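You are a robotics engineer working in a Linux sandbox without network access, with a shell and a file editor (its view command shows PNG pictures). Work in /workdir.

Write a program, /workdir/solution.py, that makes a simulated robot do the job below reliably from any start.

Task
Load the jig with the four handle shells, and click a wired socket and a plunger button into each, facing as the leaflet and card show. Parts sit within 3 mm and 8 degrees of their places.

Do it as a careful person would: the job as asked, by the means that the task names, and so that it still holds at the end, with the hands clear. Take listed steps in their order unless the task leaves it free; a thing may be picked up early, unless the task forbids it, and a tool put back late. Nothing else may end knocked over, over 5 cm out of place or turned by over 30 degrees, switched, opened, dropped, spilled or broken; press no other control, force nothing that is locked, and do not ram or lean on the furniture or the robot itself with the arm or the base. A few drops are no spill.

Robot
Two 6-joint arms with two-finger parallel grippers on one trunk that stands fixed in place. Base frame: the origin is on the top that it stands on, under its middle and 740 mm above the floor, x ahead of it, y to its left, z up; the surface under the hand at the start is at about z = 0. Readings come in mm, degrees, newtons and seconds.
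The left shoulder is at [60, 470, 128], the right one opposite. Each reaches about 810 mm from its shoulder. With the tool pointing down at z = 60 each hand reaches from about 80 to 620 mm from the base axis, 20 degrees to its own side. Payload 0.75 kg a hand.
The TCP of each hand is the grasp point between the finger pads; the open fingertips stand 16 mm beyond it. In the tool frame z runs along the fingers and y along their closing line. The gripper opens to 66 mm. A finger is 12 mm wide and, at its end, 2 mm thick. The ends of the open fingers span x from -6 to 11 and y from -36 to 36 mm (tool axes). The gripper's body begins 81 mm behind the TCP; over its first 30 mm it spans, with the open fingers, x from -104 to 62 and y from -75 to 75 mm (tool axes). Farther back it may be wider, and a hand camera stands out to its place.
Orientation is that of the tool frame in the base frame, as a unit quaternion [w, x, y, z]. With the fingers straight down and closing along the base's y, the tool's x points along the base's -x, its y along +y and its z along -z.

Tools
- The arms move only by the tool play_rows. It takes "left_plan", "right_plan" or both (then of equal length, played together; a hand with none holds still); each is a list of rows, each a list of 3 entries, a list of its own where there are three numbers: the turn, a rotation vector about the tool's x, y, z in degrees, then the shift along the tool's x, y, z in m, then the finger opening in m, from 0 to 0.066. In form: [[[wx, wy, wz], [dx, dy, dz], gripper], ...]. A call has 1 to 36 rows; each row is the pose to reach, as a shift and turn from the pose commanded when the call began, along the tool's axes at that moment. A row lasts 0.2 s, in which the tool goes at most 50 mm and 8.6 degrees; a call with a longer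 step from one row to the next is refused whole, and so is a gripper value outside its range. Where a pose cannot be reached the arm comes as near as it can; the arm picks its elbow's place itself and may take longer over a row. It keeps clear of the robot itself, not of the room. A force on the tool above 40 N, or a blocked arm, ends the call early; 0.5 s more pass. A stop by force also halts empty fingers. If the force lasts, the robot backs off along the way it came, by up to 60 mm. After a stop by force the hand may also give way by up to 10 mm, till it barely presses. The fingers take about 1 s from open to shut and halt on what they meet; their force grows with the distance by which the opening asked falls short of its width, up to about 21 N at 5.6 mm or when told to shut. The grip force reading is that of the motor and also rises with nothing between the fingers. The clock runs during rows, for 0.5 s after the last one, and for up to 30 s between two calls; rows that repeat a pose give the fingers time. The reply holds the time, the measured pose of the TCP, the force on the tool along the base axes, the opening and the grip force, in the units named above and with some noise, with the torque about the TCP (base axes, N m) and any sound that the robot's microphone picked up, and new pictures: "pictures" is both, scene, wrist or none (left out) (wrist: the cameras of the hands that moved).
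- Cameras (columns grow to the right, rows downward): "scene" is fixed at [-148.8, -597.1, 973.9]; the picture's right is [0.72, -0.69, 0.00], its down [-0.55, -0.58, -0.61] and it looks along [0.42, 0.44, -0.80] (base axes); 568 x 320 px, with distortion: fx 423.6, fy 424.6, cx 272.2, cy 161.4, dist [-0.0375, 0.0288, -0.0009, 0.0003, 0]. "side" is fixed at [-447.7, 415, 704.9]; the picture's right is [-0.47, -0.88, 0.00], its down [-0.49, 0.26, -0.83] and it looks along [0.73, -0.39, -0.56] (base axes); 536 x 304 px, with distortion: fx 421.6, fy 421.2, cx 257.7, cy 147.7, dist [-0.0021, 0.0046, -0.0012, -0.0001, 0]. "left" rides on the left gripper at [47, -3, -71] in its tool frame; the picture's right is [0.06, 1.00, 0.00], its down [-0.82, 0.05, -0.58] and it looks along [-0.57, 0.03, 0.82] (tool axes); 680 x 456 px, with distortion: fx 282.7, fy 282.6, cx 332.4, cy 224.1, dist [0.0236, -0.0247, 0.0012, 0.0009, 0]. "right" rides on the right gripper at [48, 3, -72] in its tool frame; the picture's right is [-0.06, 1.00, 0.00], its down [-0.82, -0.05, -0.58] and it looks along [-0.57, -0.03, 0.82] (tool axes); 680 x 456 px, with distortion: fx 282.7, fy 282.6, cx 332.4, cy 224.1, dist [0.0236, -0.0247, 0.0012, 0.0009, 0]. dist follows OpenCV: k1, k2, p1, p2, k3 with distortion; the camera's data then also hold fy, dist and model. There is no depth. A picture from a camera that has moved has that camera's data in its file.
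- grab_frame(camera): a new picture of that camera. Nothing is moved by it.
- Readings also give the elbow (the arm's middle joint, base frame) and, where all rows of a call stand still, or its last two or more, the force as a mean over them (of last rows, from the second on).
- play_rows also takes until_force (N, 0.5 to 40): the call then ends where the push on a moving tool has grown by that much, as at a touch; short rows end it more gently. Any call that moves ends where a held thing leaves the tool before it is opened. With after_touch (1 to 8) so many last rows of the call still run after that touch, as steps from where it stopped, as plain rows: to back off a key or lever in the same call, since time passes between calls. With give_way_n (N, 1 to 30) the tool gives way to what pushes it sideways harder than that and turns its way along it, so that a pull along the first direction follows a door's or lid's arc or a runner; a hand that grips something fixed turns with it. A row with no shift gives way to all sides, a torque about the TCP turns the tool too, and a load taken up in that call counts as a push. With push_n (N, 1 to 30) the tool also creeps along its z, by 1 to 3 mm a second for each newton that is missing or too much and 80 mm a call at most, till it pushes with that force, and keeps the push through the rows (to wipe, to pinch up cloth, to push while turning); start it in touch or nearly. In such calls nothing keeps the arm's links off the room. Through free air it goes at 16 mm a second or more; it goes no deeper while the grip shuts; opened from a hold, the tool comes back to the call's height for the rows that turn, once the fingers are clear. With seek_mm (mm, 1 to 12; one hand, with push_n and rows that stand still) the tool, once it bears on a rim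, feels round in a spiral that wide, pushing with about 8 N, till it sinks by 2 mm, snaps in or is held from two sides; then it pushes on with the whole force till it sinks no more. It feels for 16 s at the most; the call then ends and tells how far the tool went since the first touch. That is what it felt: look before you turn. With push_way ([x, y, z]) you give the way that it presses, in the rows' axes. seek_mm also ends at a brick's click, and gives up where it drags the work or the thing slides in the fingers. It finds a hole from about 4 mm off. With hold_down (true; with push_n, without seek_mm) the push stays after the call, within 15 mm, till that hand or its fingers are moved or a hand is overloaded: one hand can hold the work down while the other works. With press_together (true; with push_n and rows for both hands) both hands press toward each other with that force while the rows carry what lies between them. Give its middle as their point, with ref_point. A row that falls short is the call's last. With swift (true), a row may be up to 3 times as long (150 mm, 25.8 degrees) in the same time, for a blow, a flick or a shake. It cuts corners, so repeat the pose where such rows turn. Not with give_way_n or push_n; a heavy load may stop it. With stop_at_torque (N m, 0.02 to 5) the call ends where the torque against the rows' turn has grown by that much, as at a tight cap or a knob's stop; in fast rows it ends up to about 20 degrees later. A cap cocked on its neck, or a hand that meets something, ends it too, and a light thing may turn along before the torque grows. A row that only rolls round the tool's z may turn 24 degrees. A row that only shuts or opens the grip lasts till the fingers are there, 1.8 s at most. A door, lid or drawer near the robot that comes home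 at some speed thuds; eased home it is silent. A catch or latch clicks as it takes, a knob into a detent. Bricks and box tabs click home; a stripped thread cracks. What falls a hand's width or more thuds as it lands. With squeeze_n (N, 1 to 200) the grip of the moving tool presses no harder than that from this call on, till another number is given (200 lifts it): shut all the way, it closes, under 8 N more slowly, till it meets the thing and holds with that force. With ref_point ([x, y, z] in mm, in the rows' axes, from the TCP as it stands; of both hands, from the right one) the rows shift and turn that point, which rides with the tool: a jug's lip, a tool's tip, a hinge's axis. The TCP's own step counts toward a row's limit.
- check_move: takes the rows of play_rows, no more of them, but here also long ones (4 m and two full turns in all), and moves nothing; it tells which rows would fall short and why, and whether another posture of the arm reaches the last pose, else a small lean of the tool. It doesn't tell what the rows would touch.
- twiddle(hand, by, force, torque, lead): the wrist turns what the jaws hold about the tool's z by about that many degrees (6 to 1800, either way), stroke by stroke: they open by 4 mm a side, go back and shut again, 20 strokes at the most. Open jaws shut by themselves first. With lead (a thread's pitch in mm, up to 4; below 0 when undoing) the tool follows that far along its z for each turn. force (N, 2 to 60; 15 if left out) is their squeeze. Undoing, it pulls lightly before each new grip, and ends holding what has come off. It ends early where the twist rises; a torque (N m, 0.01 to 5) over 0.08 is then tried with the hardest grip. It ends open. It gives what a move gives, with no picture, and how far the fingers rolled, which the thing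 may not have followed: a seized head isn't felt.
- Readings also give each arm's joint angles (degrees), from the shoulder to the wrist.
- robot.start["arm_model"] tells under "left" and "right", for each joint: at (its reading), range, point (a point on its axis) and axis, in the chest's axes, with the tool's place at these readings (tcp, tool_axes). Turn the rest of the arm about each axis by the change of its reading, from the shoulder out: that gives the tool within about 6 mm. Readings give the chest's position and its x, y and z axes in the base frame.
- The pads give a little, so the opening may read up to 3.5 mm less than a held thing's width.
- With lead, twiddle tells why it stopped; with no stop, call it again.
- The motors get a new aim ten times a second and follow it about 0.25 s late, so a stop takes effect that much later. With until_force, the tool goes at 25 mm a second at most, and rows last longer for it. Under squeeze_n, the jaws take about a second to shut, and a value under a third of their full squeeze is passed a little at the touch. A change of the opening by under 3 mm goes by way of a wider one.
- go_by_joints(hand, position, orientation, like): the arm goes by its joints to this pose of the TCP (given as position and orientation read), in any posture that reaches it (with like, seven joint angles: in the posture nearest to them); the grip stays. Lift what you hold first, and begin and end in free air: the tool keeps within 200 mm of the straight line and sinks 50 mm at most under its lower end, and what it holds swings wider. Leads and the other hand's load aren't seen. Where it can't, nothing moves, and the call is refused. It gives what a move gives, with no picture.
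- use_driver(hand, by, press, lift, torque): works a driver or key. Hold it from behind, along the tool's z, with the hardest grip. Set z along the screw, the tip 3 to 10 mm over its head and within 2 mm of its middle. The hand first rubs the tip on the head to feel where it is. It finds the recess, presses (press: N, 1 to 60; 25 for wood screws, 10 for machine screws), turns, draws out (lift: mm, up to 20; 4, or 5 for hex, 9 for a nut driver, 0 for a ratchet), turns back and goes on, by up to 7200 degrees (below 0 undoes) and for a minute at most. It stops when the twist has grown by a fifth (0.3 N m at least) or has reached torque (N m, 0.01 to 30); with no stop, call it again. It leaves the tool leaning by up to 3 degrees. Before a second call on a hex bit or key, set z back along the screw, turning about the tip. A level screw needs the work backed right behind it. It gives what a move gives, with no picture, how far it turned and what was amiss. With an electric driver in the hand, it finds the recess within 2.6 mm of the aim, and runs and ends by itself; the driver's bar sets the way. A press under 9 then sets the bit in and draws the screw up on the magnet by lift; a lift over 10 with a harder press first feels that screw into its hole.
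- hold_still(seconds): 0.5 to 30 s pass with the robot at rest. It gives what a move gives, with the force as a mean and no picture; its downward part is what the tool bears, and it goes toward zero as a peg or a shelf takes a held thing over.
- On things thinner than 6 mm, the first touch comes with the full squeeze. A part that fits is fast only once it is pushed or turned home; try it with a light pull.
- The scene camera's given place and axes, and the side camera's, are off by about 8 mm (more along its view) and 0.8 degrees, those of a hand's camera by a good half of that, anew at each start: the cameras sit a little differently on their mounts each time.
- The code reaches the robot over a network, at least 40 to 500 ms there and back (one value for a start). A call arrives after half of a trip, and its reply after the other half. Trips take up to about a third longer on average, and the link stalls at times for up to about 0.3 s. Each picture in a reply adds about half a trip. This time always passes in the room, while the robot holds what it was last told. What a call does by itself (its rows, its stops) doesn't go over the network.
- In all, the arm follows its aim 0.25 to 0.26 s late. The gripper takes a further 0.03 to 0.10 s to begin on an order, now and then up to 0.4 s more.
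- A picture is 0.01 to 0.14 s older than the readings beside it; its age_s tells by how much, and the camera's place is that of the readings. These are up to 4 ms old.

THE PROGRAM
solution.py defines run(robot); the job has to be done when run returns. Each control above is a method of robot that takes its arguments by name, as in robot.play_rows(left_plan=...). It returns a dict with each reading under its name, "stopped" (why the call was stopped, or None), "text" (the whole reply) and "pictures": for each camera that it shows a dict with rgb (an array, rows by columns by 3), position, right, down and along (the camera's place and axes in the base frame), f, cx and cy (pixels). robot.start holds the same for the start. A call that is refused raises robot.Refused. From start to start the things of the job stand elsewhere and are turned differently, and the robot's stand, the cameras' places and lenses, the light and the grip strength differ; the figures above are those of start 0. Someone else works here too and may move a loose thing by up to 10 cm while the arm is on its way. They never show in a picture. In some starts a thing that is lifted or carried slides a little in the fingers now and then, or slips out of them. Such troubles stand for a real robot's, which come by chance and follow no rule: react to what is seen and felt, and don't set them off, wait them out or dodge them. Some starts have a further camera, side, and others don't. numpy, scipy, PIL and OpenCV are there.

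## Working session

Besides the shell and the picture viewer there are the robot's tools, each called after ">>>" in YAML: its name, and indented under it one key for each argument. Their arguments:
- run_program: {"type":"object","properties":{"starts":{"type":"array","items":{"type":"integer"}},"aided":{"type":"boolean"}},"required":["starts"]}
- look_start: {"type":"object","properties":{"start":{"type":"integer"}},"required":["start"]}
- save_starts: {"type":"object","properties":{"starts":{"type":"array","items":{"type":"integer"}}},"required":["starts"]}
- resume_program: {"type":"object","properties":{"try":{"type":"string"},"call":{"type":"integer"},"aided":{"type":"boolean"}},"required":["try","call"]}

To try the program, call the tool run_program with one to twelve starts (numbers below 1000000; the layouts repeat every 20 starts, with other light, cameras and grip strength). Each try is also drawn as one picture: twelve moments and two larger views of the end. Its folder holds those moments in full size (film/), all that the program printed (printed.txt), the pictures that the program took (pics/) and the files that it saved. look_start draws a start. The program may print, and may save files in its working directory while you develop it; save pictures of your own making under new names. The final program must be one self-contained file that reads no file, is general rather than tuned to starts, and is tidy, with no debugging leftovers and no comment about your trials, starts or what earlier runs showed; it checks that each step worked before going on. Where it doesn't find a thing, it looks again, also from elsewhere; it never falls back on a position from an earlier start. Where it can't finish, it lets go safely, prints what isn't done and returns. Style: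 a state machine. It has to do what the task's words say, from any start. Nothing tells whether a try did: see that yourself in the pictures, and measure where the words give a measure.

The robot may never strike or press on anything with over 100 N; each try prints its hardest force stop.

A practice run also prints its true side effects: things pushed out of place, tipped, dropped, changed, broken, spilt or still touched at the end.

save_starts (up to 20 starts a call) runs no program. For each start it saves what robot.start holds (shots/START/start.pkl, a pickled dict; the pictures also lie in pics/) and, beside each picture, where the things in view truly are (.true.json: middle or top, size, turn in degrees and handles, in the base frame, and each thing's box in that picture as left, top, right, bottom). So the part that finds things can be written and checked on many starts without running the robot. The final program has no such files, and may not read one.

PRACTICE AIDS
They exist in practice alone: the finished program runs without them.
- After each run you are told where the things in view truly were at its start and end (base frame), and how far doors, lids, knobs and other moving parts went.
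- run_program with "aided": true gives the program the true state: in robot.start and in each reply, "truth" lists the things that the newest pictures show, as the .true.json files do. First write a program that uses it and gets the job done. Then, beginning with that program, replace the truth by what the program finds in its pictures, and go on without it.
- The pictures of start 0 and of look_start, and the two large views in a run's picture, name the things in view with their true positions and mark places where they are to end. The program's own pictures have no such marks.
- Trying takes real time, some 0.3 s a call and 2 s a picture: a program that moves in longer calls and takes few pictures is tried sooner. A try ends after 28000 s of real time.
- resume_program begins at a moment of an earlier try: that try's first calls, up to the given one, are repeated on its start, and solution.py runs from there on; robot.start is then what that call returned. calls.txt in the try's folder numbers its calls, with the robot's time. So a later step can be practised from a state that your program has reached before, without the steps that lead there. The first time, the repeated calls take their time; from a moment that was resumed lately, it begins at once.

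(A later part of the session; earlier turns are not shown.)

```bash
cd /workdir; cat src/h_kinds* src/i_bench*
```

```text
# --------------------------------------------------------------------------- kinds of part

ALL_ROUND = np.arange(-180, 180, 7.5)
CLOSING = (turn(Z, 90), np.eye(4), turn(X, 90))


def resting(up):
    """The least turn that brings a direction of a body to the vertical."""
    up = unit(np.array(up, float))
    return turn(unit(np.cross(up, Z)), np.degrees(np.arccos(up[2])))


def under_pads(points, margin):
    """Which points of the tool frame lie within the outline of the fingers, grown by the margin."""
    behind = TIP[2] - points[..., 2]
    return (behind > -margin) & (np.abs(points[..., 0] - TIP[0]) < 5 + 0.277 * behind + margin)


def pinches(body, block, axis, leans, offsets, depths, cost=0.0):
    """Grasps that close on a block of a body along an axis, as tool poses, widths and costs."""
    low, high = block.min(0), block.max(0)
    lean, offset, depth, flip = combinations(leans, offsets, depths, (0, 180))
    poses = (move(*(low + high) / 2) @ CLOSING[axis] @ turn(Y, lean) @ DOWN
             @ move(offset, 0, depth) @ turn(Z, flip) @ move(*-TIP))
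    width = (high - low)[axis]
    shares = [0.5 if k == axis else np.arange(0.05, 1, 0.1) for k in range(3)]
    face = low + (high - low) * np.stack(combinations(*shares), 1)
    hold = under_pads(apply(inv(poses), face), -0.6).mean(1) * np.prod(high - low) / width
    rest = apply(inv(poses), body.skin(2.5 if width < 30 else 10.0))
    aside = np.abs(rest[..., 1]) - width / 2
    struck = under_pads(rest, 0.7) & (aside > 1) & (aside < 7 + 0.45 * (TIP[2] - rest[..., 2]))
    good = (hold > 5) & ~struck.any(1)
    return poses[good], np.full(good.sum(), width), cost + 7 / hold[good]


class Kind(Looks):
    """How a sort of part is handled.

    grasps, widths and costs tell the ways to hold it. At its seat, the fingers close along
    axis, and their tips and lean have to be within leeway of ideal. rests are the attitudes it
    can be put down in, with the tips about x and y from which it falls into them. hover and
    mouth are heights over the seat, capture is how exactly it is aimed at the mouth, sunk is the
    height below which it is in, and a part that clicks is pressed at its crown, with the fingers
    open by straddle.
    """

    families = seat = axis = ideal = leeway = rests = crown = straddle = None
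    distance, radius, spacing, attempts = 145, 22, 16, 6
    hover, mouth, capture, sunk, release, shoves = 28, 6, 0.4, 3.9, 3.6, 0

    def __init__(self):
        tables = [pinches(self.body, *family) for family in self.families]
        self.grasps, self.widths, self.costs = [np.concatenate(column) for column in zip(*tables)]

    def misfit(self, grasps):
        """How badly each grasp suits the seat; 1 is the edge of what fits."""
        backs = -grasps[..., :3, 2]
        values = np.concatenate([apply(grasps, TIP), np.degrees(np.arcsin(backs[..., :2] * 0.999))], -1)
        proper = (np.abs(grasps[..., self.axis, 1]) > 0.97) & (backs[..., 2] > 0)
        shares = np.abs(values - self.ideal) / self.leeway
        return np.where(proper, (shares ** 3).sum(-1) ** (1 / 3), np.inf)

    @staticmethod
    def stage(pose):
        """0 for a part that is upright, 1 for one that lies and 2 for one on its head."""
        return int(np.digitize(tilt_of(pose), (55, 125)))


class Shell(Kind):
    name, body, sign = "handle shell", SHELL, "purple"
    marks = [("purple", SHELL.skin(16.0)[::4] * [0.98, 0.96, 0.96], 1.0)]
    attitudes = turn(Z, np.arange(0, 360, 6))
    twins, sway, blur, step = turn(Z, [0, 180]), (6, 4, 8), 10.0, 5.0

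    families = [(box(-45, 35, -22.05, 22.05, 2, 27), 1, np.arange(-30, 31, 7.5),
                 (-20, -10, 0, 10, 20), (-5, -1, 2))]
    seat, axis, ideal, leeway = move(), 1, (-5, 0, 15, 0, 0), (28, 4, 8, 40, 10)
    rests = [(np.eye(4), (0,), (0,))]
    distance, radius, spacing, attempts = 200, 45, 35, 2
    hover, mouth, capture, sunk, release, shoves = 38, 16, 0.8, 2.5, 9.0, 1

    @staticmethod
    def select(edges):
        return (edges.outward[:, 2] > 0.5) & (edges.points[:, 2] > 4)


class Socket(Kind):
    name, body, sign = "wired socket", SOCKET, "red"
    marks = [("lead", np.vstack([LEAD[1:], (LEAD[1:] + LEAD[:-1]) / 2]), 0.7),
             ("black", box(-2, 2, -5.5, 5.5, 5, 9.5), 0.15), ("pale", PLUG + 0.8 * np.eye(3), 0.15)]
    attitudes = nudge(np.c_[np.zeros((12000, 3)), Rotation.random(12000, 0).as_rotvec(degrees=True)])

    families = [(box(-2.7, 2.7, -6.07, 6.07, 4, 10.1), 1, ALL_ROUND, (-3, -1, 1, 3), (-0.5, 0.5, 1.5, 3)),
                (box(-2.7, 2.7, -4.8, 4.8, 2, 10.1), 0, ALL_ROUND, (-4, -2, 0, 2, 4), (-2, 0, 2), 0.2),
                (box(-2.39, 2.39, -2.23, 2.23, -1.09, 1.09) + PLUG, 1, ALL_ROUND, (-2, 0, 2), (1, 3), 0.3)]
    seat, axis, ideal, leeway = move(23.85), 1, (-0.7, 0, 6.6, 7, 0), (2.6, 2.5, 1.8, 20, 9)
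    rests = [(resting((0.49, 0, 0.87)), (-20, 0, 20), (-12, 0, 15, 30, 42)),
             (resting((-1, 0, 0)), (0,), (-8, 0, 8))]
    crown, straddle = np.array([0.3, 0, 12.2]), 7.8


class Button(Kind):
    name, body, sign = "plunger button", BUTTON, "speck"
    marks = [("spot", np.vstack([prism(arc(0, 0, 3.9, 0, 315, 8), *ends)
                                 for ends in ((0.5, 18.6), (6, 13))]), 1.0)]
    attitudes = np.concatenate([turn(Z, np.arange(0, 360, 10)) @ turn(X, tip) for tip in (0, 90)])
    twins = np.concatenate([end @ turn(Z, np.arange(0, 360, 45))
                            for end in (np.eye(4), move(z=19.15) @ turn(X, 180))])
    sway, least = (6, 6, 6), 0.48

    families = [(box(-4.6, 4.6, -3.86, 0.6, 4.5, 19.15), 0, ALL_ROUND, (-4.5, -3, -1.5, 0, 1.5, 3, 4.5),
                 (-2.5, -1.5, -0.5, 0.5, 1.5)),
                (box(-4, 4, -3.86, 3.5, 0, 19.15), 2, ALL_ROUND[::2], (0,), (0, 2), 1.5)]
    seat, axis = move(19.9, -13.55, 1.8), 0
    ideal, leeway = (0, 1.2, 12.5, 0, 18), (2.5, 3, 3, 9, 15)
    rests = [(np.eye(4), (-6, 0, 6), (0,)), (resting((0, 1, 0)), (-15, 0, 15), (0,)),
             (resting((0, -1, 0)), (-15, 0, 15), (0,))]
    crown, straddle = np.array([0, 0.3, 19.15]), 0.0
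    spacing, mouth, capture, sunk, release, shoves = 9, 6.5, 0.5, 2.2, 4.5, 2


class Part(Thing):
    """A shell, socket or button.

    A shell keeps the kinds that are clicked into it. nest is set while a part stands in its
    seat there, but hasn't clicked yet.
    """

    def __init__(self, kind, pose):
        super().__init__(kind.body, pose)
        self.kind, self.fitted, self.nest = kind, [], None
        self.failures, self.put_at = 0, []

    def contents(self):
        return [Part(kind, self.pose @ kind.seat) for kind in self.fitted]


# --------------------------------------------------------------------------- the work place

class Bench:
    """What is known to be on the table."""

    FIXTURES = ((LEAFLET, "pale"), (CARD, "pale"), (TRAY, "pale"), (BLOCK, "dark"))

    def __init__(self, arms):
        self.feet = [Thing(POST_FOOT, move())] + [Thing(ARM_FOOT, move(*arm.shoulder[:2])) for arm in arms]
        self.jig, self.fixtures = None, {}
        self.ground = Relief(self.feet)
        self.loose, self.nests, self.ghosts = [], [None] * len(NEST_YS), []
        self.misses = [0] * len(NEST_YS)

    def nest(self, index):
        return self.jig.pose @ move(y=NEST_YS[index])

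    def parts(self, without=None):
        parts = [part for part in self.loose + self.nests if part not in (None, without)]
        return parts + [inner for part in parts for inner in part.contents()]

    def relief(self, without=None):
        return Relief(self.parts(without), self.ground)

    def screens(self, point, without=None):
        """The things that may hide something at a point."""
        low = [thing for body, thing in self.fixtures.items() if body in (TRAY, BLOCK)]
        return [thing for thing in [self.jig] + low + self.parts(without) if thing.distance_to(point) < 45]

    def crowds_jig(self, part):
        """Whether a part lies where a shell goes, or too near that to be gripped later."""
        points = apply(inv(self.jig.pose) @ part.pose, np.vstack([[0, 0, 7], part.body.feet]))
        beyond = norm(np.maximum(np.abs(points[:, :2]) - [52.5, 130], 0))
        return beyond[0] < 27 or beyond.min() < 5

    def place_fixtures(self, jig, views):
        self.jig = Thing(JIG, jig)
        known = self.feet + [self.jig, Thing(POST, move())]
        for body, tint in self.FIXTURES:
            fit = find_fixture(body, tint, [view.without(known) for view in views])
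            if fit is not None and fit.score > 0.42:
                self.fixtures[body] = Thing(body, fit.pose)
            known += [self.fixtures[body]] if body in self.fixtures else []
        self.ground = Relief(self.feet + [self.jig] + list(self.fixtures.values()))

    def is_taken(self, point, kind, without, reach):
        """Whether the tint at a point is explained by a known part."""
        return any(other.distance_to(point) < reach * (2 if other.body is SHELL else 1)
                   for other in self.parts(without) if other.kind is kind or SOCKET not in (other.body, kind.body))

    def identify(self, kind, hint, views, without=None):
        """The fit of a part at a hint, if it looks like one."""
        fit = kind.identify(hint, views, self.ground, self.screens(hint, without))
        if not fit or fit.score < kind.least or fit.likeness < max(0.6 - fit.score, 0.03):
            return None
        # The screws of the jig look like buttons that lie sunk in its plate.
        middle = apply(fit.pose, kind.body.centre)
        sunk = kind.body is BUTTON and middle[2] < min(self.ground.height(middle, 2), PLATE_TOP) + 1
        return None if sunk else fit

    def same_as(self, kind, middle, without=None):
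        """The known part of a kind that has its middle there, if there is one."""
        return next((other for other in self.parts(without)
                     if other.kind is kind and norm(other.centre - middle) < kind.spacing), None)

    def gather(self, kind, views):
        """Find all loose parts of a kind in views of the whole table."""
        tall = self.feet + [Thing(POST, move())]
        tall += [thing for body, thing in self.fixtures.items() if body in (LEAFLET, CARD)]
        tall += [part for part in self.parts() if part.body is SHELL and kind.body is BUTTON]
        merits, wanted = {}, len(self.nests) - sum(part.kind is kind for part in self.parts())
        for hint in kind.hints([view.without(tall) for view in views], count=14):
            if sum(merit > 40 for merit in merits.values()) >= wanted:
                break
            doubts = sum(norm(ghost - hint) < 25 for sort, ghost in self.ghosts if sort is kind)
            if doubts < 2 and not self.is_taken(hint, kind, None, 7):
                fit = self.identify(kind, hint, views)
                same = fit and self.same_as(kind, apply(fit.pose, kind.body.centre))
                if fit and not same:
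                    self.loose.append(Part(kind, fit.pose))
                    merits[self.loose[-1]] = fit.merit()
                elif fit and fit.merit() > merits.get(same, np.inf):
                    same.pose, merits[same] = fit.pose, fit.merit()
        for part in sorted(merits, key=merits.get, reverse=True)[wanted:]:
            self.loose.remove(part)

    def lacks(self, kind):
        return sum(part.kind is kind for part in self.parts()) < len(self.nests)

    def relocate(self, part, views, reach):
        """The best fit of a part within reach of where it was."""
        kind, (x, y, _) = part.kind, part.centre
        hints = kind.hints(views, (x - reach, x + reach, y - reach, y + reach), 2 + reach // 30)
        hints = [hint for hint in hints if not self.is_taken(hint, kind, part, 3)]
        fits = [kind.fit(part.pose, views, self.screens(part.centre, part), reaches=(7, 4, 2.5, 1.5))]
        fits = [fit for fit in fits if fit.score > 0.45]
        for hint in hints:
            fit = self.identify(kind, hint, views, part)
            if fit and not self.same_as(kind, apply(fit.pose, kind.body.centre), part):
                fits.append(fit)
                if fit.score > 0.45:
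                    break
        return max(fits, key=Fit.merit, default=None)

    def refine(self, part, views):
        """Correct the poses of a part's loose neighbours from views of it."""
        for other in self.loose:
            if other is not part and other.distance_to(part.centre) < 30 + part.kind.radius:
                fit = other.kind.fit(other.pose, views, self.screens(other.centre, other), reaches=(7, 4, 2.5, 1.5))
                if fit.score > 0.45 and fit.count > 40:
                    other.pose = fit.pose

    def settle(self, part, share):
        """Move a part by a share of the way to where it would touch what is under it."""
        under = self.relief(without=part)
        gap = under.gap(part.pose, part.body.skin(4.0), 0)
        flat = apply(part.pose, part.body.feet)[:, 2].min()
        gap = min([gap, flat, flat - PLATE_TOP], key=abs)
        if abs(gap) < 5:
            part.pose = move(z=-share * gap) @ part.pose
```

```bash
cd /workdir; cat src/j_plan*; cat dev/rec.py dev/ins.py
```

```text
# --------------------------------------------------------------------------- planning

Offer = collections.namedtuple("Offer", "arm grasps widths openings costs")
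Plan = collections.namedtuple("Plan", "cost arm grasp width opening place nest")


def best_plan(offer, costs, places, nest=None, rows=None):
    """The cheapest of some ways to put a part somewhere; rows are their grasps in the offer."""
    best = costs.argmin()
    row = best if rows is None else rows[best]
    return Plan(costs[best], offer.arm, offer.grasps[row], offer.widths[row], offer.openings[row],
                places if places.ndim == 2 else places[best], nest)


def diverse(tools, costs, count):
    """Indices of the cheapest poses that differ in attitude."""
    costs, chosen = costs.copy(), []
    while len(chosen) < count and np.isfinite(costs.min(initial=np.inf)):
        chosen.append(costs.argmin())
        costs[angle_between(tools, tools[chosen[-1]]) < 12] = np.inf
    return np.array(chosen, int)


def lowered(poses, body):
    """The poses moved down or up until the body touches the table."""
    return move(z=-apply(poses, body.feet)[..., 2].min(-1)) @ poses


def slant_cost(tools):
    slant = 180 - tilt_of(tools)
    return np.where(slant < 54, (slant / 42) ** 2, np.inf)


def table_cost(tools, openings):
    """The cost of tool poses over the bare table."""
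    sides = np.abs(tools[..., 2, 1]) * openings / 2
    hand = np.vstack([finger(0, -42), mirrored(finger(0, -42))])
    gap = apply(tools, hand)[..., 2].min(-1) - sides
    rail = apply(tools, box(-29, 60, -75, 75, -105, -81))[..., 2].min(-1)
    return np.where((gap > 0.3) & (rail > 8), slant_cost(tools) + 0.2 * np.maximum(2.5 - gap, 0), np.inf)


class Planner:
    """Works out how to take a part to a nest: directly, or by way of a place to grip it anew."""

    RELAY = 2.5

    def __init__(self, bench, pilot, part, nest):
        self.bench, self.pilot, self.part, self.nest, self.kind = bench, pilot, part, nest, part.kind
        self.relief = bench.relief(without=part)
        self.clutter = Relief([other for other in bench.loose if other is not part])

    def strain(self, arm, tools, thorough=True):
        """What it costs an arm to work at these poses."""
        ease = self.pilot.ease(arm, tools)
        if thorough:
            ease = np.minimum(ease, self.pilot.ease(arm, move(z=20) @ tools @ move(z=-25)) + 0.1)
        stretch = np.maximum(58 - arm.joints_for(tools)[..., 2], 0)
        costs = np.where(ease > 0.12, 1.5 * (1 - ease) + stretch / 35, np.inf)
        possible = np.isfinite(costs)
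        if thorough and possible.any():
            gap = self.relief.bulk_gap(tools[possible])
            costs[possible] += np.where(gap > 0, np.maximum(1 - gap / 15, 0), np.inf)
        return costs

    def crowding(self, tools, openings, least=0.2):
        """What the lack of room around the fingers costs."""
        costs, openings = np.zeros(len(tools)), np.round(openings)
        for opening in np.unique(openings):
            which, cloud = openings == opening, finger_cloud(opening)
            tight, wide = (self.relief.gap(tools[which], cloud, margin) for margin in (1, 3))
            costs[which] = np.where(tight > least, 0.2 * np.maximum(2.5 - tight, 0) + np.maximum(-tight, 0)
                                    + 0.25 * np.clip(-wide, 0, 3), np.inf)
        return costs

    def offer(self, arm):
        """The grasps with which an arm can pick the part up."""
        kind = self.kind
        tools = self.part.pose @ kind.grasps
        rows = np.nonzero(np.isfinite(slant_cost(tools)))[0]
        costs = kind.costs[rows] + slant_cost(tools[rows]) + self.strain(arm, tools[rows])
        rows, costs = rows[np.isfinite(costs)], costs[np.isfinite(costs)]
        widths, least = kind.widths[rows], 0.2 - 1.5 * min(self.part.failures, 3)
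        roomy, snug = (self.crowding(tools[rows], widths + spare, least) for spare in (9.5, 6))
        openings = widths + np.where(roomy <= snug + 0.6, 9.5, 6)
        costs += np.minimum(roomy, snug + 0.6)
        good = np.isfinite(costs)
        return Offer(arm, kind.grasps[rows[good]], widths[good], openings[good], costs[good])

    def seating(self, arm, grasps, nest, limit=0.85):
        """What it costs to put the part into a nest with each grasp."""
        seat = self.bench.nest(nest) @ self.kind.seat
        misfits = self.kind.misfit(grasps)
        costs, fitting = np.full(len(grasps), np.inf), misfits < limit
        if fitting.any():
            costs[fitting] = 1.5 * misfits[fitting] ** 2 + 1.5 * self.strain(arm, seat @ grasps[fitting])
        return costs

    def is_blocked(self, nest):
        """Whether another loose part lies where this one would go."""
        seat = self.bench.nest(nest) @ self.kind.seat
        return self.clutter.gap(move(z=3) @ seat, self.kind.body.skin(4.0), 1) < 0

    def direct(self, offer, nest, limit):
        costs = offer.costs + self.seating(offer.arm, offer.grasps, nest, limit)
        if self.is_blocked(nest):
            costs[:] = np.inf
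        return best_plan(offer, costs, self.bench.nest(nest) @ self.kind.seat, nest)

    def finishers(self):
        """For each arm, some grasps that would seat the part, with their costs."""
        result = []
        for arm in self.pilot.arms:
            costs = self.kind.costs + self.seating(arm, self.kind.grasps, self.nest)
            result += [(arm, self.kind.grasps[row], self.kind.widths[row], costs[row])
                       for row in diverse(self.kind.grasps, costs, 6)]
        return result

    def onward(self, poses, thorough):
        """What it would cost to seat the part from each of these poses."""
        best = np.full(len(poses), 9.0)
        for arm, grasp, width, cost in self.finishers:
            tools = poses @ grasp
            costs = cost + slant_cost(tools) + self.strain(arm, tools, thorough)
            if thorough:
                costs += self.crowding(tools, np.full(len(tools), width + 9.5))
            best = np.minimum(best, costs)
        return best

    def spots(self):
        """Free places on the table in all turns, with their costs."""
        room = cv2.distanceTransform((self.relief.heights == 0).astype(np.uint8), cv2.DIST_L2, 5)
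        points = np.stack(combinations(np.arange(60, 540, 22), np.arange(-330, 331, 22), 0), 1)
        spare = room[self.relief.cells(points)] - self.kind.radius
        costs = np.maximum(1 - spare / 30, 0) + norm(points - self.part.centre) / 800
        for earlier in self.part.put_at:
            costs += 2 * (norm(points - earlier) < 45)
        rows, yaws = combinations(np.nonzero(spare > 0)[0], np.arange(0, 360, 24))
        return move(*points[rows].T) @ turn(Z, yaws), costs[rows]

    def relays(self, offer, attitude, rolls, pitches):
        """The best way to put the part on the table so that it comes to rest in an attitude."""
        body, (spots, spot_costs) = self.kind.body, self.spots
        stage, rest = self.kind.stage(attitude), lowered(attitude, body)
        roll, pitch = combinations(rolls, pitches)
        releases = lowered(turn(X, roll) @ turn(Y, pitch) @ attitude, body)
        tips, rows = combinations(np.arange(len(releases)), np.arange(len(offer.costs)))
        tools = releases[tips] @ offer.grasps[rows]
        costs = offer.costs[rows] + table_cost(tools, offer.openings[rows])
        costs += (np.abs(roll) / 50 + np.abs(pitch) / 90)[tips]
        chosen = diverse(tools, costs, 7)
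        if len(chosen) == 0 or len(spots) == 0:
            return []
        costs = costs[chosen, None] + spot_costs
        costs = costs + self.strain(offer.arm, spots @ tools[chosen, None], False)
        guess = costs + (self.onward(spots @ rest, False) if stage == 0 else 0)
        ways, where = np.unravel_index(np.argsort(guess, None)[:600:3], guess.shape)
        costs, ways = costs[ways, where], chosen[ways]
        tools, places = spots[where] @ tools[ways], spots[where] @ releases[tips[ways]]
        costs += 0.5 * self.strain(offer.arm, tools) + self.crowding(tools, offer.openings[rows[ways]])
        costs[self.relief.gap(move(z=1) @ spots[where] @ rest, body.skin(4.0), 8) < 0] = np.inf
        if stage == 0:
            costs += self.onward(spots[where] @ rest, True)
        else:
            costs += 11 + 5 * (stage >= self.kind.stage(self.part.pose))
        return [best_plan(offer, costs + self.RELAY, places, None, rows[ways])]

    def by_other_nests(self, offer):
        """Ways for a shell to wait in another nest until the other arm takes it on."""
        plans = []
        for nest, shell in enumerate(self.bench.nests):
            seat = self.bench.nest(nest)
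            if shell is None and nest != self.nest and norm(seat[:3, 3] - self.part.pose[:3, 3]) > 20:
                plan = self.direct(offer, nest, 0.85)
                onward = self.onward(seat[None], True)[0] + 2 * len(self.part.put_at)
                plans.append(plan._replace(cost=plan.cost + onward + self.RELAY))
        return plans

    def presser(self):
        """The arm and the tool's attitude for pressing the part home, changed after failures."""
        seat = self.bench.nest(self.nest) @ self.kind.seat
        yaws, pitches = combinations((0, 180), (0, -10, 10))
        attitudes = move(*apply(seat, self.kind.crown)) @ pointing(yaw_of(seat) + yaws, pitches)
        costs = np.array([self.strain(arm, attitudes @ move(*-TIP)) + np.abs(pitches) / 8
                          for arm in self.pilot.arms]).ravel()
        order = [way for way in np.argsort(costs)[:3] if np.isfinite(costs[way])]
        if not order:
            raise Trouble(f"a {self.kind.name} can't be reached in its seat")
        side, row = divmod(order[self.part.failures % len(order)], len(yaws))
        return self.pilot.arms[side], pointing(yaw_of(seat) + yaws[row], pitches[row])

    def still_suits(self, plan, grasp):
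        """Whether a plan can be kept with the grasp as it turned out."""
        if plan.place is None:
            return False
        if plan.nest is not None:
            return np.isfinite(self.seating(plan.arm, grasp[None], plan.nest, 1.3))[0]
        tools = (plan.place @ grasp)[None]
        return np.isfinite(self.strain(plan.arm, tools) + self.crowding(tools, [plan.opening], -1.5))[0]

    def likely_arms(self):
        """The arm that will probably pick the part up, or both if neither seems able to."""
        offers = [offer for offer in map(self.offer, self.pilot.arms) if len(offer.costs)]
        costs = [min(self.direct(offer, self.nest, 0.85).cost, 8 + offer.costs.min()) for offer in offers]
        return [offers[np.argmin(costs)].arm] if offers else self.pilot.arms

    def plan(self, offers, aside=False, limit=0.85):
        """The best plan for these offers. With aside, the part only goes to the table."""
        offers = [offer for offer in offers if len(offer.costs)]
        plans = [] if aside else [self.direct(offer, self.nest, limit) for offer in offers]
        enough = 4.0 + 3 * len(self.part.put_at)
        if not any(plan.cost < enough for plan in plans):
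            for offer in offers:
                if self.kind.crown is None and not aside:
                    plans += self.by_other_nests(offer)
                for rest in self.kind.rests:
                    if self.kind.stage(rest[0]) == 0 or not any(plan.cost < 14 for plan in plans):
                        plans += self.relays(offer, *rest)
        plans = [plan for plan in plans if np.isfinite(plan.cost)]
        if not plans:
            raise Trouble(f"there is no way to handle a {self.kind.name} where it is")
        return min(plans, key=lambda plan: plan.cost)



import pickle, time, traceback
class Rec:
    def __init__(s,robot): s._r=robot;s.start=robot.start;s.Refused=robot.Refused;s.log=[];s.snaps=[];s.f=open('dev.txt','w')
    pending=None
    def __getattr__(s,name):
        def call(**k):
            try: r=getattr(s._r,name)(**k)
            except s.Refused as e:
                s.log.append((name,k,e.args));s.say('REFUSED',name,e);raise
            s.log.append((name,k,{**r,'pictures':{c:{a:b for a,b in p.items() if a!='rgb'} for c,p in (r.get('pictures') or {}).items()}} if isinstance(r,dict) else r))
            return r
        return call
    def say(s,*a): print('[%d]'%len(s.log),*a,file=s.f,flush=True)
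    def close(s): pickle.dump((s.start,s.log,s.snaps),open('log.pkl','wb'))
np.set_printoptions(suppress=True,precision=2,linewidth=170)
_run=run
def run(robot):
    global say
    r=Rec(robot);say=r.say
    if RESUME:
        start,log,snaps=pickle.load(open(f'/workdir/runs/{RESUME[0]}/log.pkl','rb'))
        if not snaps: snaps=pickle.load(open(f'/workdir/runs/{RESUME[0]}/snaps.pkl','rb'))
        r.now=robot.start;r.start=start;r.pending=[s for s in snaps if s['call']==RESUME[1]][RESUME[2] if len(RESUME)>2 else 0];r.log=log[:RESUME[1]]
    try: _run(r)
    except SystemExit: pass
    except Exception: traceback.print_exc()
    finally: r.close()
def brief(t): return '%s y%.0f up %s'%(t.centre.round(1),yaw_of(t.pose),t.pose[2,:3])
def told(p,part):
    g=p.grasp;return '%s cost %.1f w %.1f/%.1f tip %s back %s camx %s slant %.0f/%.0f -> nest %s %s ease %.2f'%(p.arm.side,p.cost,p.width,p.opening,apply(g,TIP).round(1),-g[:3,2],g[:3,0].round(1),180-tilt_of(part.pose@g),180-tilt_of(p.place@g),p.nest,brief(Thing(part.body,p.place)),p.arm.joints_for(p.place@g)[2])

RESUME=None;LIMIT=2200
ARMF=('errors','mount','base','lags','command','heading','opening','joints','width')
def note(j,state):
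    r=j.robot;b=j.bench;K={k.name:k for k in j.kinds};FX=[f for f,_ in b.FIXTURES]
    if r.pending:
        s,r.pending=r.pending,None
        for a,d in zip(j.arms,s['arms']): a.__dict__.update(d)
        j.rig.jig=s['jig'];b.jig=Thing(JIG,s['jig']);b.fixtures={FX[i]:Thing(FX[i],p) for i,p in s['fix']}
        b.ground=Relief(b.feet+[b.jig]+list(b.fixtures.values()));P=[]
        for n,pose,f,put,fit,*ne in s['parts']: p=Part(K[n],pose);p.nest=ne[0] if ne else None;p.failures,p.put_at,p.fitted=f,put,[K[x] for x in fit];P.append(p)
        g=lambda i:None if i is None else P[i]
        b.loose,b.nests,j.part=[P[i] for i in s['loose']],[g(i) for i in s['nests']],g(s['part'])
        b.misses=s['misses'];j.__dict__.update(s['job']);j.plan=s['plan'] and Plan(s['plan'][0],j.arms[s['plan'][1]],*s['plan'][2:])
        j.pilot.parked={j.arms[i] for i in s['parked']};state=getattr(j,s['state']);j.rig.sightings_of=lambda *a,**k:9
        if 'HOOK' in globals(): return HOOK(j)
    if len(r.log)>LIMIT: raise SystemExit
    say('==', state.__name__, j.part and j.part.kind.name, j.nest, j.plan and j.plan.arm.side)
    if b.jig is not None:
        P=list({id(p):p for p in b.loose+b.nests+[j.part] if p}.values());ix=lambda p:None if p is None else P.index(p)
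        r.snaps.append(pickle.loads(pickle.dumps(dict(call=len(r.log),state=state.__name__,arms=[{k:getattr(a,k) for k in ARMF} for a in j.arms],jig=b.jig.pose,
          fix=[(FX.index(f),t.pose) for f,t in b.fixtures.items()],parts=[(p.kind.name,p.pose,p.failures,p.put_at,[k.name for k in p.fitted],p.nest) for p in P],
          loose=[ix(p) for p in b.loose],nests=[ix(p) for p in b.nests],part=ix(j.part),misses=b.misses,job={k:getattr(j,k) for k in ('surveys','nest','aside','held','seat')},
          plan=j.plan and (j.plan[0],j.arms.index(j.plan[1]),*j.plan[2:]),parked=[j.arms.index(a) for a in j.pilot.parked]))))
    return state
import sys,re
pat=sys.argv[1]
for r in sys.argv[2:]:
    print('##',r);on=False;out=[]
    for l in open(f'/workdir/runs/{r}/dev.txt'):
        l=re.sub(r'\s+',' ',l.strip()).replace('[ ','[').replace(' ]',']')
        l=re.sub(r'-?\d+\.\d+',lambda m:'%.1f'%float(m.group()),l)
        if ' == ' in l:
            on=('== insert' in l or '== press' in l) and pat in l
            if on and 'insert' in l: print(' '.join(out));out=[l.replace('== insert ','').replace('wired socket ','').replace('plunger button ','')]
            elif on: out.append('\n      PRESS')
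            continue
        if not on: continue
        b=l.split('] ',1)[1] if '] ' in l else l
        if b.startswith('held'): tip='tip'+b.split('tip')[1]
        if b.startswith('at'): out.append((tip+' ' if tip else '')+b[3:-2]);tip=''
        if b.startswith('end'): out.append('END'+b[3:]+';')
        if b.startswith('press'): out.append(b[6:-2]+('!' if b[-1]!='0' else ''))
        if b.startswith('TROUBLE'): out.append(b[:50])
    print(' '.join(out))
```

```bash
cd /workdir; python dev/ins.py socket 023_start63 023_start69 023_start71 023_start70 023_start66| cut -c1-900; grep -h -n "TROUBLE\|seated" runs/023_start{63,69,71,70}/dev.txt | cut -c1-150 | head -70
```

```text
## 023_start63

[352] 3 left tip [-2.1 -0.1 4.7] [-0.2 -0.2 4.6] [0.2 -0.5 4.3] [0.3 -0.5 4.3] END [0.3 -0.5 4.3] 0; tip [-1.9 0.1 4.5] [-0.3 -0.2 4.6] [-0.3 -0.2 4.5] [-0.3 -0.3 4.3] END [-0.2 -0.3 4.2] 0; tip [-1.9 -0.0 4.3] [-0.3 0.7 4.7] [-0.0 0.3 4.4] [0.2 0.1 4.3] END [0.3 0. 4.1] 0; tip [-2.1 -0.1 5.0] [-0.1 -1.0 5.3] [0.4 -1.5 4.3] [0.4 -1.5 4.1] END [0.4 -1.5 4.0] 0; tip [-2.3 -0.2 5.6] [0.6 0.3 5.3] [1.5 -0.8 4.2] [2.3 -1.2 3.9] END [2.3 -1.3 3.6] 0; 
      PRESS [1.4 -1.3 6.2] 0 le! [4.6 -0.2 1.0] 0 le! [5.0 -0.3 0.7] 0 le! [5.3 0.0 -0.1] 0 le! [0.4 -0.2 3.8] 0 le! [1.1 -1.3 -0.0] 1 le! [1.1 -1.3 -0.0] 1 le! [1.1 -1.3 -0.0] 1 le!
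[501] 2 left tip [-1.7 0.5 6.9] [-0.3 0.2 5.4] [1.6 -1.6 5.3] [1.4 -1.3 3.6] END [1.4 -1.4 3.3] 0; 
      PRESS [1.2 -1.8 5.1] 0 le! [2.4 -2.1 2.6] 0 le! [2.5 -1.9 2.2] 0 le! [2.6 -2.0 1.9] 0 le! [0.6 0.1 5.1] 0 le! [1.3 -0.0 2.3] 0 le! [1.5 -0.1 2.2] 0 le! [1.8 -0.3 1.9] 0 le! [0.4 -0.5 4.8] 0 le! [0.7 -0.6 1.6] 0 le! [0.8 -0.7 1.5] 0 le! [1.0 -1.2 1.6] 0 le! [1.5 0.1 5.5] 0 le! [1.5 -0.2 2.2] 0 le! [2.1 -0.6 1.7] 0 le! [2.2 -0.7 1.6] 0 le! TROUBLE the wired socket doesn't click
[649] 2 left tip [0.5 0.3 4.8] [1.1 -0.4 5.0] [0.4 -0.8 4.7] [0.3 -0.4 3.5] END [0.5 -0.6 3.4] 0; 
      PRESS [-0.1 -0.0 4.1] 0 le! [-0.6 0.7 -1.0] 0 le! [-0.5 0.4 -1.3] 0 le! [0.3 -0.3 -2.0] 1 le!
[781] 1 left tip [-0.1 0.3 6.0] [0.3 1.0 6.7] [0.9 1.7 3.8] [0.8 1.3 3.1] END [1.0 1.4 1.7] 0; 
      PRESS [0.8 -0.4 3.3] 0 le! [0.7 -0.4 -0.0] 1 le! [0.7 -0.4 -0.0] 1 le! [0.7 -0.4 -0.0] 1 le!
[914] 0 right tip [-0.4 0.2 6.6] [0.1 -0.2 5.0] [0. 0.2 2.4] [0.4 0.4 1.6] END [0.4 0.5 1.4] 0; 
      PRESS [-0.4 -0.9 4.8] 0 rig! [-0.6 -1.4 0.1] 1 rig! [-0.6 -1.4 0.1] 1 rig! [-0.6 -1.4 0.1] 1 rig!
## 023_start69

[559] 3 left tip [-0.8 -0.1 5.8] [-0.3 -0.2 3.9] [0.1 -0.5 3.6] [-0.2 -0.4 2.1] END [-0.2 -0.5 2.0] 0; 
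      PRESS [-0.1 -0.2 5.2] 0 le! [0.3 -0.9 3.0] 0 le! [0.1 -1.1 1.4] 0 le! [0.1 -1.7 0.1] 0 le! [-0.5 0.9 2.0] 0 le! [-0.1 0.0 0.1] 0 le! [0.2 -0.4 -0.1] 0 le! [0.2 -0.6 -0.1] 0 le! [-0.4 -0.7 3.9] 0 le! [0.2 -1.6 0.1] 0 le! [0.3 -1.7 -0.3] 0 le! [0.4 -1.8 -0.3] 0 le! [0.1 -0.2 4.5] 0 le! [-0.3 0.4 -2.3] 0 le! [0.0 0.4 -4.5] 0 le! [0.0 0.3 -4.9] 0 le! TROUBLE the wired socket doesn't click
[694] 3 left tip [-1.2 0.1 6.2] [-2.0 1.2 4.8] [-0.7 0.9 4.5] [0.0 0.2 3.9] END [0.5 -0.5 2.8] 0; 
      PRESS [0.2 -0.2 4.0] 0 le! [0.8 -0.8 0.5] 0 le! [0.7 -0.7 -0.5] 1 le! [0.7 -0.7 -0.5] 1 le!
[807] 2 left tip [-3. 0.2 4.8] [-0.1 0.3 6.5] [0.2 -0.2 5.5] [0.3 -0.0 3.9] END [0.3 -0.1 3.8] 0; 
      PRESS [-0.1 -1.2 4.9] 0 le! [0.3 -1.3 1.4] 0 le! [0.4 -0.8 0.1] 0 le! [0.5 -1.2 -0.1] 0 le!
[866] 1 right tip [-0.5 0.5 7.0] [0.2 0.8 6.2] [0.7 1.6 5.2] [0.9 1.2 3.8] END [1.2 1.4 3.4] 0; 
      PRESS [1.5 1.6 5.8] 0 rig! [3.4 2.7 0.4] 0 rig! [4.0 3.0 -0.5] 1 rig! [4.0 3.0 -0.5] 1 rig!
## 023_start71

[465] 3 left tip [-2.4 0.2 5.4] [0.0 -0.1 5.3] [0.0 0.5 3.4] [0.1 0.3 2.9] END [0.4 -0.0 3.1] 0; 
      PRESS [0.1 -0.3 3.6] 0 le! [0.0 -0.2 -0.4] 1 le! [0.0 -0.2 -0.4] 1 le! [0.0 -0.2 -0.4] 1 le!
[554] 2 left tip [-1.6 -0.4 7.8] [-0.6 -1.6 6.8] [-0.6 -2.7 6.6] [-0.6 -2.4 2.8] END [-0.6 -2.6 2.5] 0; 
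      PRESS [0.6 -0.3 5.4] 0 le! [1.1 -0.2 0.8] 0 le! [1.9 -0.1 -0.0] 0 le! [2.2 0.0 -0.4] 0 le! [-1.4 -0.2 4.0] 0 le! [0.3 -1.4 3.2] 0 le! [0.8 -1.9 2.1] 0 le! [1.7 -1.0 0.7] 0 le! [-0.2 0. 3.1] 0 le! [1.5 -0.6 2.0] 0 le! [1.6 -0.1 1.7] 0 le! [2.2 -0.0 1.5] 0 le! [-0.1 0.3 3.2] 0 le! [0.1 0.4 1.5] 0 le! [0.4 0.5 1.2] 0 le! [0.8 0.6 1.1] 0 le! TROUBLE the wired socket doesn't click
[712] 2 left tip [-1.8 -0.4 6.7] [0.1 0.2 4.8] [0.1 -0.9 4.5] [-1.5 -1.5 2.6] END [-1.4 -1.6 2.5] 0; 
      PRESS [-0.1 -0.2 4.0] 0 le! [-1.0 -1.4 0.4] 0 le! [-0.8 -1.8 -0.6] 1 le! [-0.8 -1.8 -0.6] 1 le!
[768] 1 right tip [-1.9 -0.5 5.2] [0.3 0.8 8.6] [0.5 1.2 3.8] [0.8 1.7 3.7] END [1.4 2.9 3.3] 0; 
      PRESS [0.8 0.2 5.4] 0 rig! [0.8 0.4 4.3] 0 rig! [1.0 0.8 4.1] 0 rig! [1.1 1.2 4.1] 0 rig! [0.0 -0.1 5.9] 0 rig! [1.6 1.6 5.5] 0 rig! [1.7 2.4 4.8] 0 rig! [1.7 2.5 4.8] 0 rig! [-0.2 0.1 2.8] 0 rig! [-0.7 -0.6 -1.3] 0 rig! [-1.1 -1.0 -2.3] 0 rig! [-0.6 -0.9 -4.7] 0 rig! [0.9 0.7 5.0] 0 rig! [0.0 2.0 -0.2] 0 rig! [0.4 2.4 -2.0] 0 rig! [0.3 2.2 -2.5] 0 rig! TROUBLE the wired socket doesn't click
[912] 1 right tip [-2.4 -0.6 6.7] [1.0 -1.8 4.2] [1.8 -1.2 3.8] [1.6 -1.5 3.3] END [2.3 -0.8 2.4] 0; 
      PRESS [0.1 -0.2 3.8] 0 rig! [0.1 -0.4 0.6] 0 rig! [0.5 0.2 0.6] 0 rig! [1.1 1.6 -0.3] 1 rig!
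## 023_start70

[347] 3 left tip [-1.1 0.4 6.1] [-0.1 -0.2 7.7] [0.2 -0.7 7.9] [1.6 -2.1 6.8] END [1.7 -2.2 6.7] 0; tip [-1.7 0.3 5.9] [0.3 -0.1 5.6] [0.4 -0.7 5.4] [0.9 -1.8 5.3] END [1.2 -2.3 4.9] 0; tip [-1.3 -0.1 5.8] [-1.1 1.2 6.4] [-0.6 0.4 6.5] [-0.7 0.4 5.9] END [-0.3 0.3 3.4] 0; 
      PRESS [0.5 -0.2 4.6] 0 le! [1.1 -1.4 1.0] 0 le! [1.3 -1.2 0.0] 1 le! [1.3 -1.2 0.0] 1 le!
[439] 2 right tip [-1.3 0.2 6.4] [-0.1 0.2 5.4] [-0.2 -0.1 4.2] [-0.2 0.0 3.4] END [0.3 0.4 2.5] 0; 
      PRESS [-1.2 -1.1 1.9] 0 rig! [-1.1 -1.3 -0.5] 0 rig! [-1.2 -1.8 -1.3] 0 rig! [-1.1 -1.8 -1.4] 0 rig! [0.4 -0.5 3.9] 0 rig! [1.9 0.0 0.6] 0 rig! [1.9 -0.0 -0.6] 0 rig! [1.9 0.2 -0.8] 0 rig! [1.3 1.5 6.9] 0 rig! [1.1 1.0 -0.7] 0 rig! [1.1 1.0 -1.0] 0 rig! [1.3 1.5 -1.2] 0 rig! [0.4 0.7 5.6] 0 rig! [0.7 1.0 -1.0] 0 rig! [0.7 1.2 -1.2] 0 rig! [0.8 1.3 -1.3] 0 rig! TROUBLE the wired socket doesn't click
[563] 2 right tip [-1.2 0.1 7.7] [2.2 0.7 8.0] [3.3 0.6 7.1] [3.5 0.8 6.9] END [3.7 1.0 6.7] 0; tip [0.2 0.2 7.3] [0.1 0.2 6.8] [0.2 0.3 6.7] [0.2 0.3 6.7] END [0.2 0.4 6.7] 0; tip [0.1 0.0 7.1] [-0.1 0.9 6.7] [-0.1 0.9 6.6] [-0.1 1.0 6.6] END [0.1 1.4 6.6] 0; tip [0.4 0.2 6.7] [1.0 -0.0 7.5] [1.3 -0.0 7.5] [1.7 0.2 7.2] END [1.8 0.1 7.3] 0; tip [0.2 0.1 6.6] [0.7 -1.0 7.3] [0.7 -0.9 7.3] [0.8 -0.4 7.3] END [1.1 0.7 7.4] 0; tip [0.4 0.0 6.2] [-1.4 0.8 7.0] [-1.4 0.8 7.0] [-1.4 0.8 7.0] END [-1.4 0.8 6.9] 0; TROUBLE the wired socket doesn't go into its place
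[688] 2 right tip [-1.2 -0.0 7.0] [0.5 0.9 9.6] [0.6 0.9 9.4] [-1.1 1.1 7.2] END [-1.1 1.1 7.0] 0; tip [-1.3 0.2 6.7] [-0.3 0.0 7.6] [0.0 1.2 7.7] [0.1 1.6 7.7] END [0.2 1.8 7.7] 0; tip [-1.1 0.3 6.6] [-0.5 0.4 7.7] [-0.2 1. 7.7] [-0.2 1.2 7.7] END [-0.0 1.4 7.6] 0; tip [-1.2 0.2 6.7] [0.5 -0.6 7.8] [0.6 -0.5 7.8] [0.8 0.7 7.6] END [1.0 0.9 7.5] 0; tip [-1.1 0.2 6.9] [-0.2 -0.2 7.1] [0.1 0.5 7.2] [0.3 1.0 7.2] END [0.6 1.5 7.1] 0; tip [-1. 0.3 6.9] [-1.1 -0.3 7.0] [-0.9 -0.2 7.0] [-0.7 0.4 7.1] END [-0.6 0.6 7.1] 0; TROUBLE the wired socket doesn't go into its place
[817] 1 right tip [-1.7 0.0 6.2] [-0.5 -0.3 6.8] [0.2 0.7 4.1] [0.2 0.5 3.3] END [0.4 0.8 2.1] 0; 
      PRESS [0.5 0.6 4.6] 0 rig! [1.9 2.8 1.4] 0 rig! [1.9 2.6 0.1] 1 rig! [1.9 2.6 0.1] 1 rig!
[877] 0 right tip [-0.2 0.2 5.7] [-0.5 -1.0 4.1] [-0.3 -0.7 4.2] [-0.7 -0.5 3.7] END [-0.2 -0.1 2.9] 0; 
      PRESS [-0.1 -0.1 3.6] 0 rig! [0.5 1.0 1.0] 0 rig! [0.5 0.7 0.1] 1 rig! [0.5 0.7 0.1] 1 rig!
[949] 2 right tip [-0.6 0.1 7.2] [-0.8 1.7 8.4] [-1.1 1.5 8.1] [-1.1 2.3 7.7] END [-1.0 2.4 7.6] 0; tip [-0.9 0.0 7.2] [0.1 0.6 8.2] [0.3 0.9 8.] [0.4 0.9 8.] END [0.2 1.2 7.9] 0; tip [-0.8 0.4 7.3] [-0.7 0.3 8.1] [-0.5 0.8 7.9] [-0.2 1.2 7.8] END [-0.0 1.4 7.8] 0; tip [-0.5 0.4 7.2] [-0.0 -1.7 8.2] [-0.1 -1.4 8.2] [0.4 0.1 7.6] END [0.8 0.1 5.8] 0; tip [-0.3 0.2 7.1] [0.5 -0.6 5.7] [0.7 -0.2 5.7] [0.8 -0.0 5.6] END [0.9 0.4 5.8] 0; tip [-0.4 0.3 7.1] [-0.8 -0.1 6.3] [-0.3 0.3 5.8] [-0.4 0.3 5.7] END [-0.3 0.5 5.6] 0; TROUBLE the wired socket doesn't go into its place
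## 023_start66

[392] 3 right tip [-0.5 0.1 5.9] [0.1 0.3 6.0] [-0.2 -0.5 1.5] [-0.2 -0.4 1.5] END [-0.2 -0.3 1.4] 0; 
      PRESS [0.3 -0.9 6.1] 0 le! [-0.1 -0.5 -0.1] 1 le! [-0.1 -0.5 -0.1] 1 le! [-0.1 -0.5 -0.1] 1 le!
[451] 2 right tip [-1.6 0.3 7.6] [-0.3 0.2 4.8] [0.1 0.8 3.8] [-0.2 0.6 2.0] END [0.1 1.3 0.8] 0; 
      PRESS [-0.2 -0.1 3.2] 0 le! [0.3 -0.1 -0.1] 1 le! [0.3 -0.1 -0.1] 1 le! [0.3 -0.1 -0.1] 1 le!
[743] 1 right tip [-0.2 0.7 7.7] [0.1 0.4 4.5] [0.1 0.4 3.8] [0.3 0.5 2.5] END [0.2 0.6 1.3] 0; 
      PRESS [-0.1 -0.3 3.8] 0 rig! [0.1 0.0 0.6] 0 rig! [0.3 0.2 -0.2] 1 rig! [0.3 0.2 -0.2] 1 rig!
243:[574] TROUBLE the wired socket doesn't click 
249:[579]   seated 0.26 n 165 [ 0.04  0.1   0.57 -1.42 -1.32  3.37]
252:[583]   seated 0.31 n 172 [-1.57 -0.21  0.78 -3.41  4.85 -3.  ]
255:[587]   seated 0.23 n 148 [-0.16 -0.07  0.62 -4.59 -3.19  3.63]
478:[1131] TROUBLE the plunger button doesn't click 
484:[1136]   seated 0.39 n 46 [-0.01 -0.5   1.82 12.95  2.79 -0.01]
487:[1140]   seated 0.10 n 66 [ -0.03  -0.2    1.6    1.44 -10.67   0.93]
490:[1143]   seated 0.19 n 38 [-0.66 -1.16  1.64 11.74 -5.87 -1.76]
62:[207] TROUBLE the handle shell is not where it was 
221:[623] TROUBLE the wired socket doesn't click 
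227:[628]   seated 0.23 n 170 [ -0.06   0.16   1.86   1.41 -11.96  -0.2 ]
230:[632]   seated 0.24 n 165 [ 0.22  0.01  0.33 -2.05  5.14  4.62]
233:[637]   seated 0.24 n 192 [ 0.35  0.38  1.53 13.01 -4.4  -1.11]
237:[648] TROUBLE there is no way to handle a wired socket where it is 
243:[655] TROUBLE there is no way to handle a wired socket where it is 
249:[662] TROUBLE there is no way to handle a wired socket where it is 
255:[670] TROUBLE there is no way to handle a wired socket where it is 
354:[909] TROUBLE there is no way to handle a wired socket where it is 
360:[917] TROUBLE there is no way to handle a wired socket where it is 
253:[626] TROUBLE the wired socket doesn't click 
259:[631]   seated 0.27 n 169 [  0.71  -0.48   2.37  -1.4  -16.05  -0.66]
262:[638]   seated 0.21 n 158 [ 0.41  0.32  1.33  8.55 -5.59 -1.45]
265:[645]   seated 0.25 n 169 [ 0.23 -0.28  1.65  1.53 -8.94 -3.87]
348:[832] TROUBLE the wired socket doesn't click 
354:[837]   seated 0.23 n 144 [ 0.58 -0.65 -0.03 -0.66  1.5   1.1 ]
357:[844]   seated 0.28 n 171 [ 1.59  0.26  1.41  3.5  -4.16  0.28]
360:[849]   seated 0.26 n 196 [ 0.44 -1.18  0.55  3.93 -3.28 -0.26]
364:[857] TROUBLE there is no way to handle a wired socket where it is 
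370:[865] TROUBLE there is no way to handle a wired socket where it is 
376:[874] TROUBLE there is no way to handle a wired socket where it is 
382:[883] TROUBLE there is no way to handle a wired socket where it is 
416:[961] TROUBLE there is no way to handle a wired socket where it is 
422:[970] TROUBLE there is no way to handle a wired socket where it is 
212:[509] TROUBLE the wired socket doesn't click 
218:[514]   seated 0.15 n 173 [ -0.22   0.02   1.43   4.4  -13.11  -3.56]
221:[521]   seated 0.09 n 164 [  0.44  -0.11   1.06  -0.96 -13.71   2.27]
224:[528]   seated 0.12 n 169 [-0.92 -0.13  1.69  6.98 -3.51 -1.13]
280:[648] TROUBLE the wired socket doesn't go into its place 
342:[773] TROUBLE the wired socket doesn't go into its place 
459:[1034] TROUBLE the wired socket doesn't go into its place 
```

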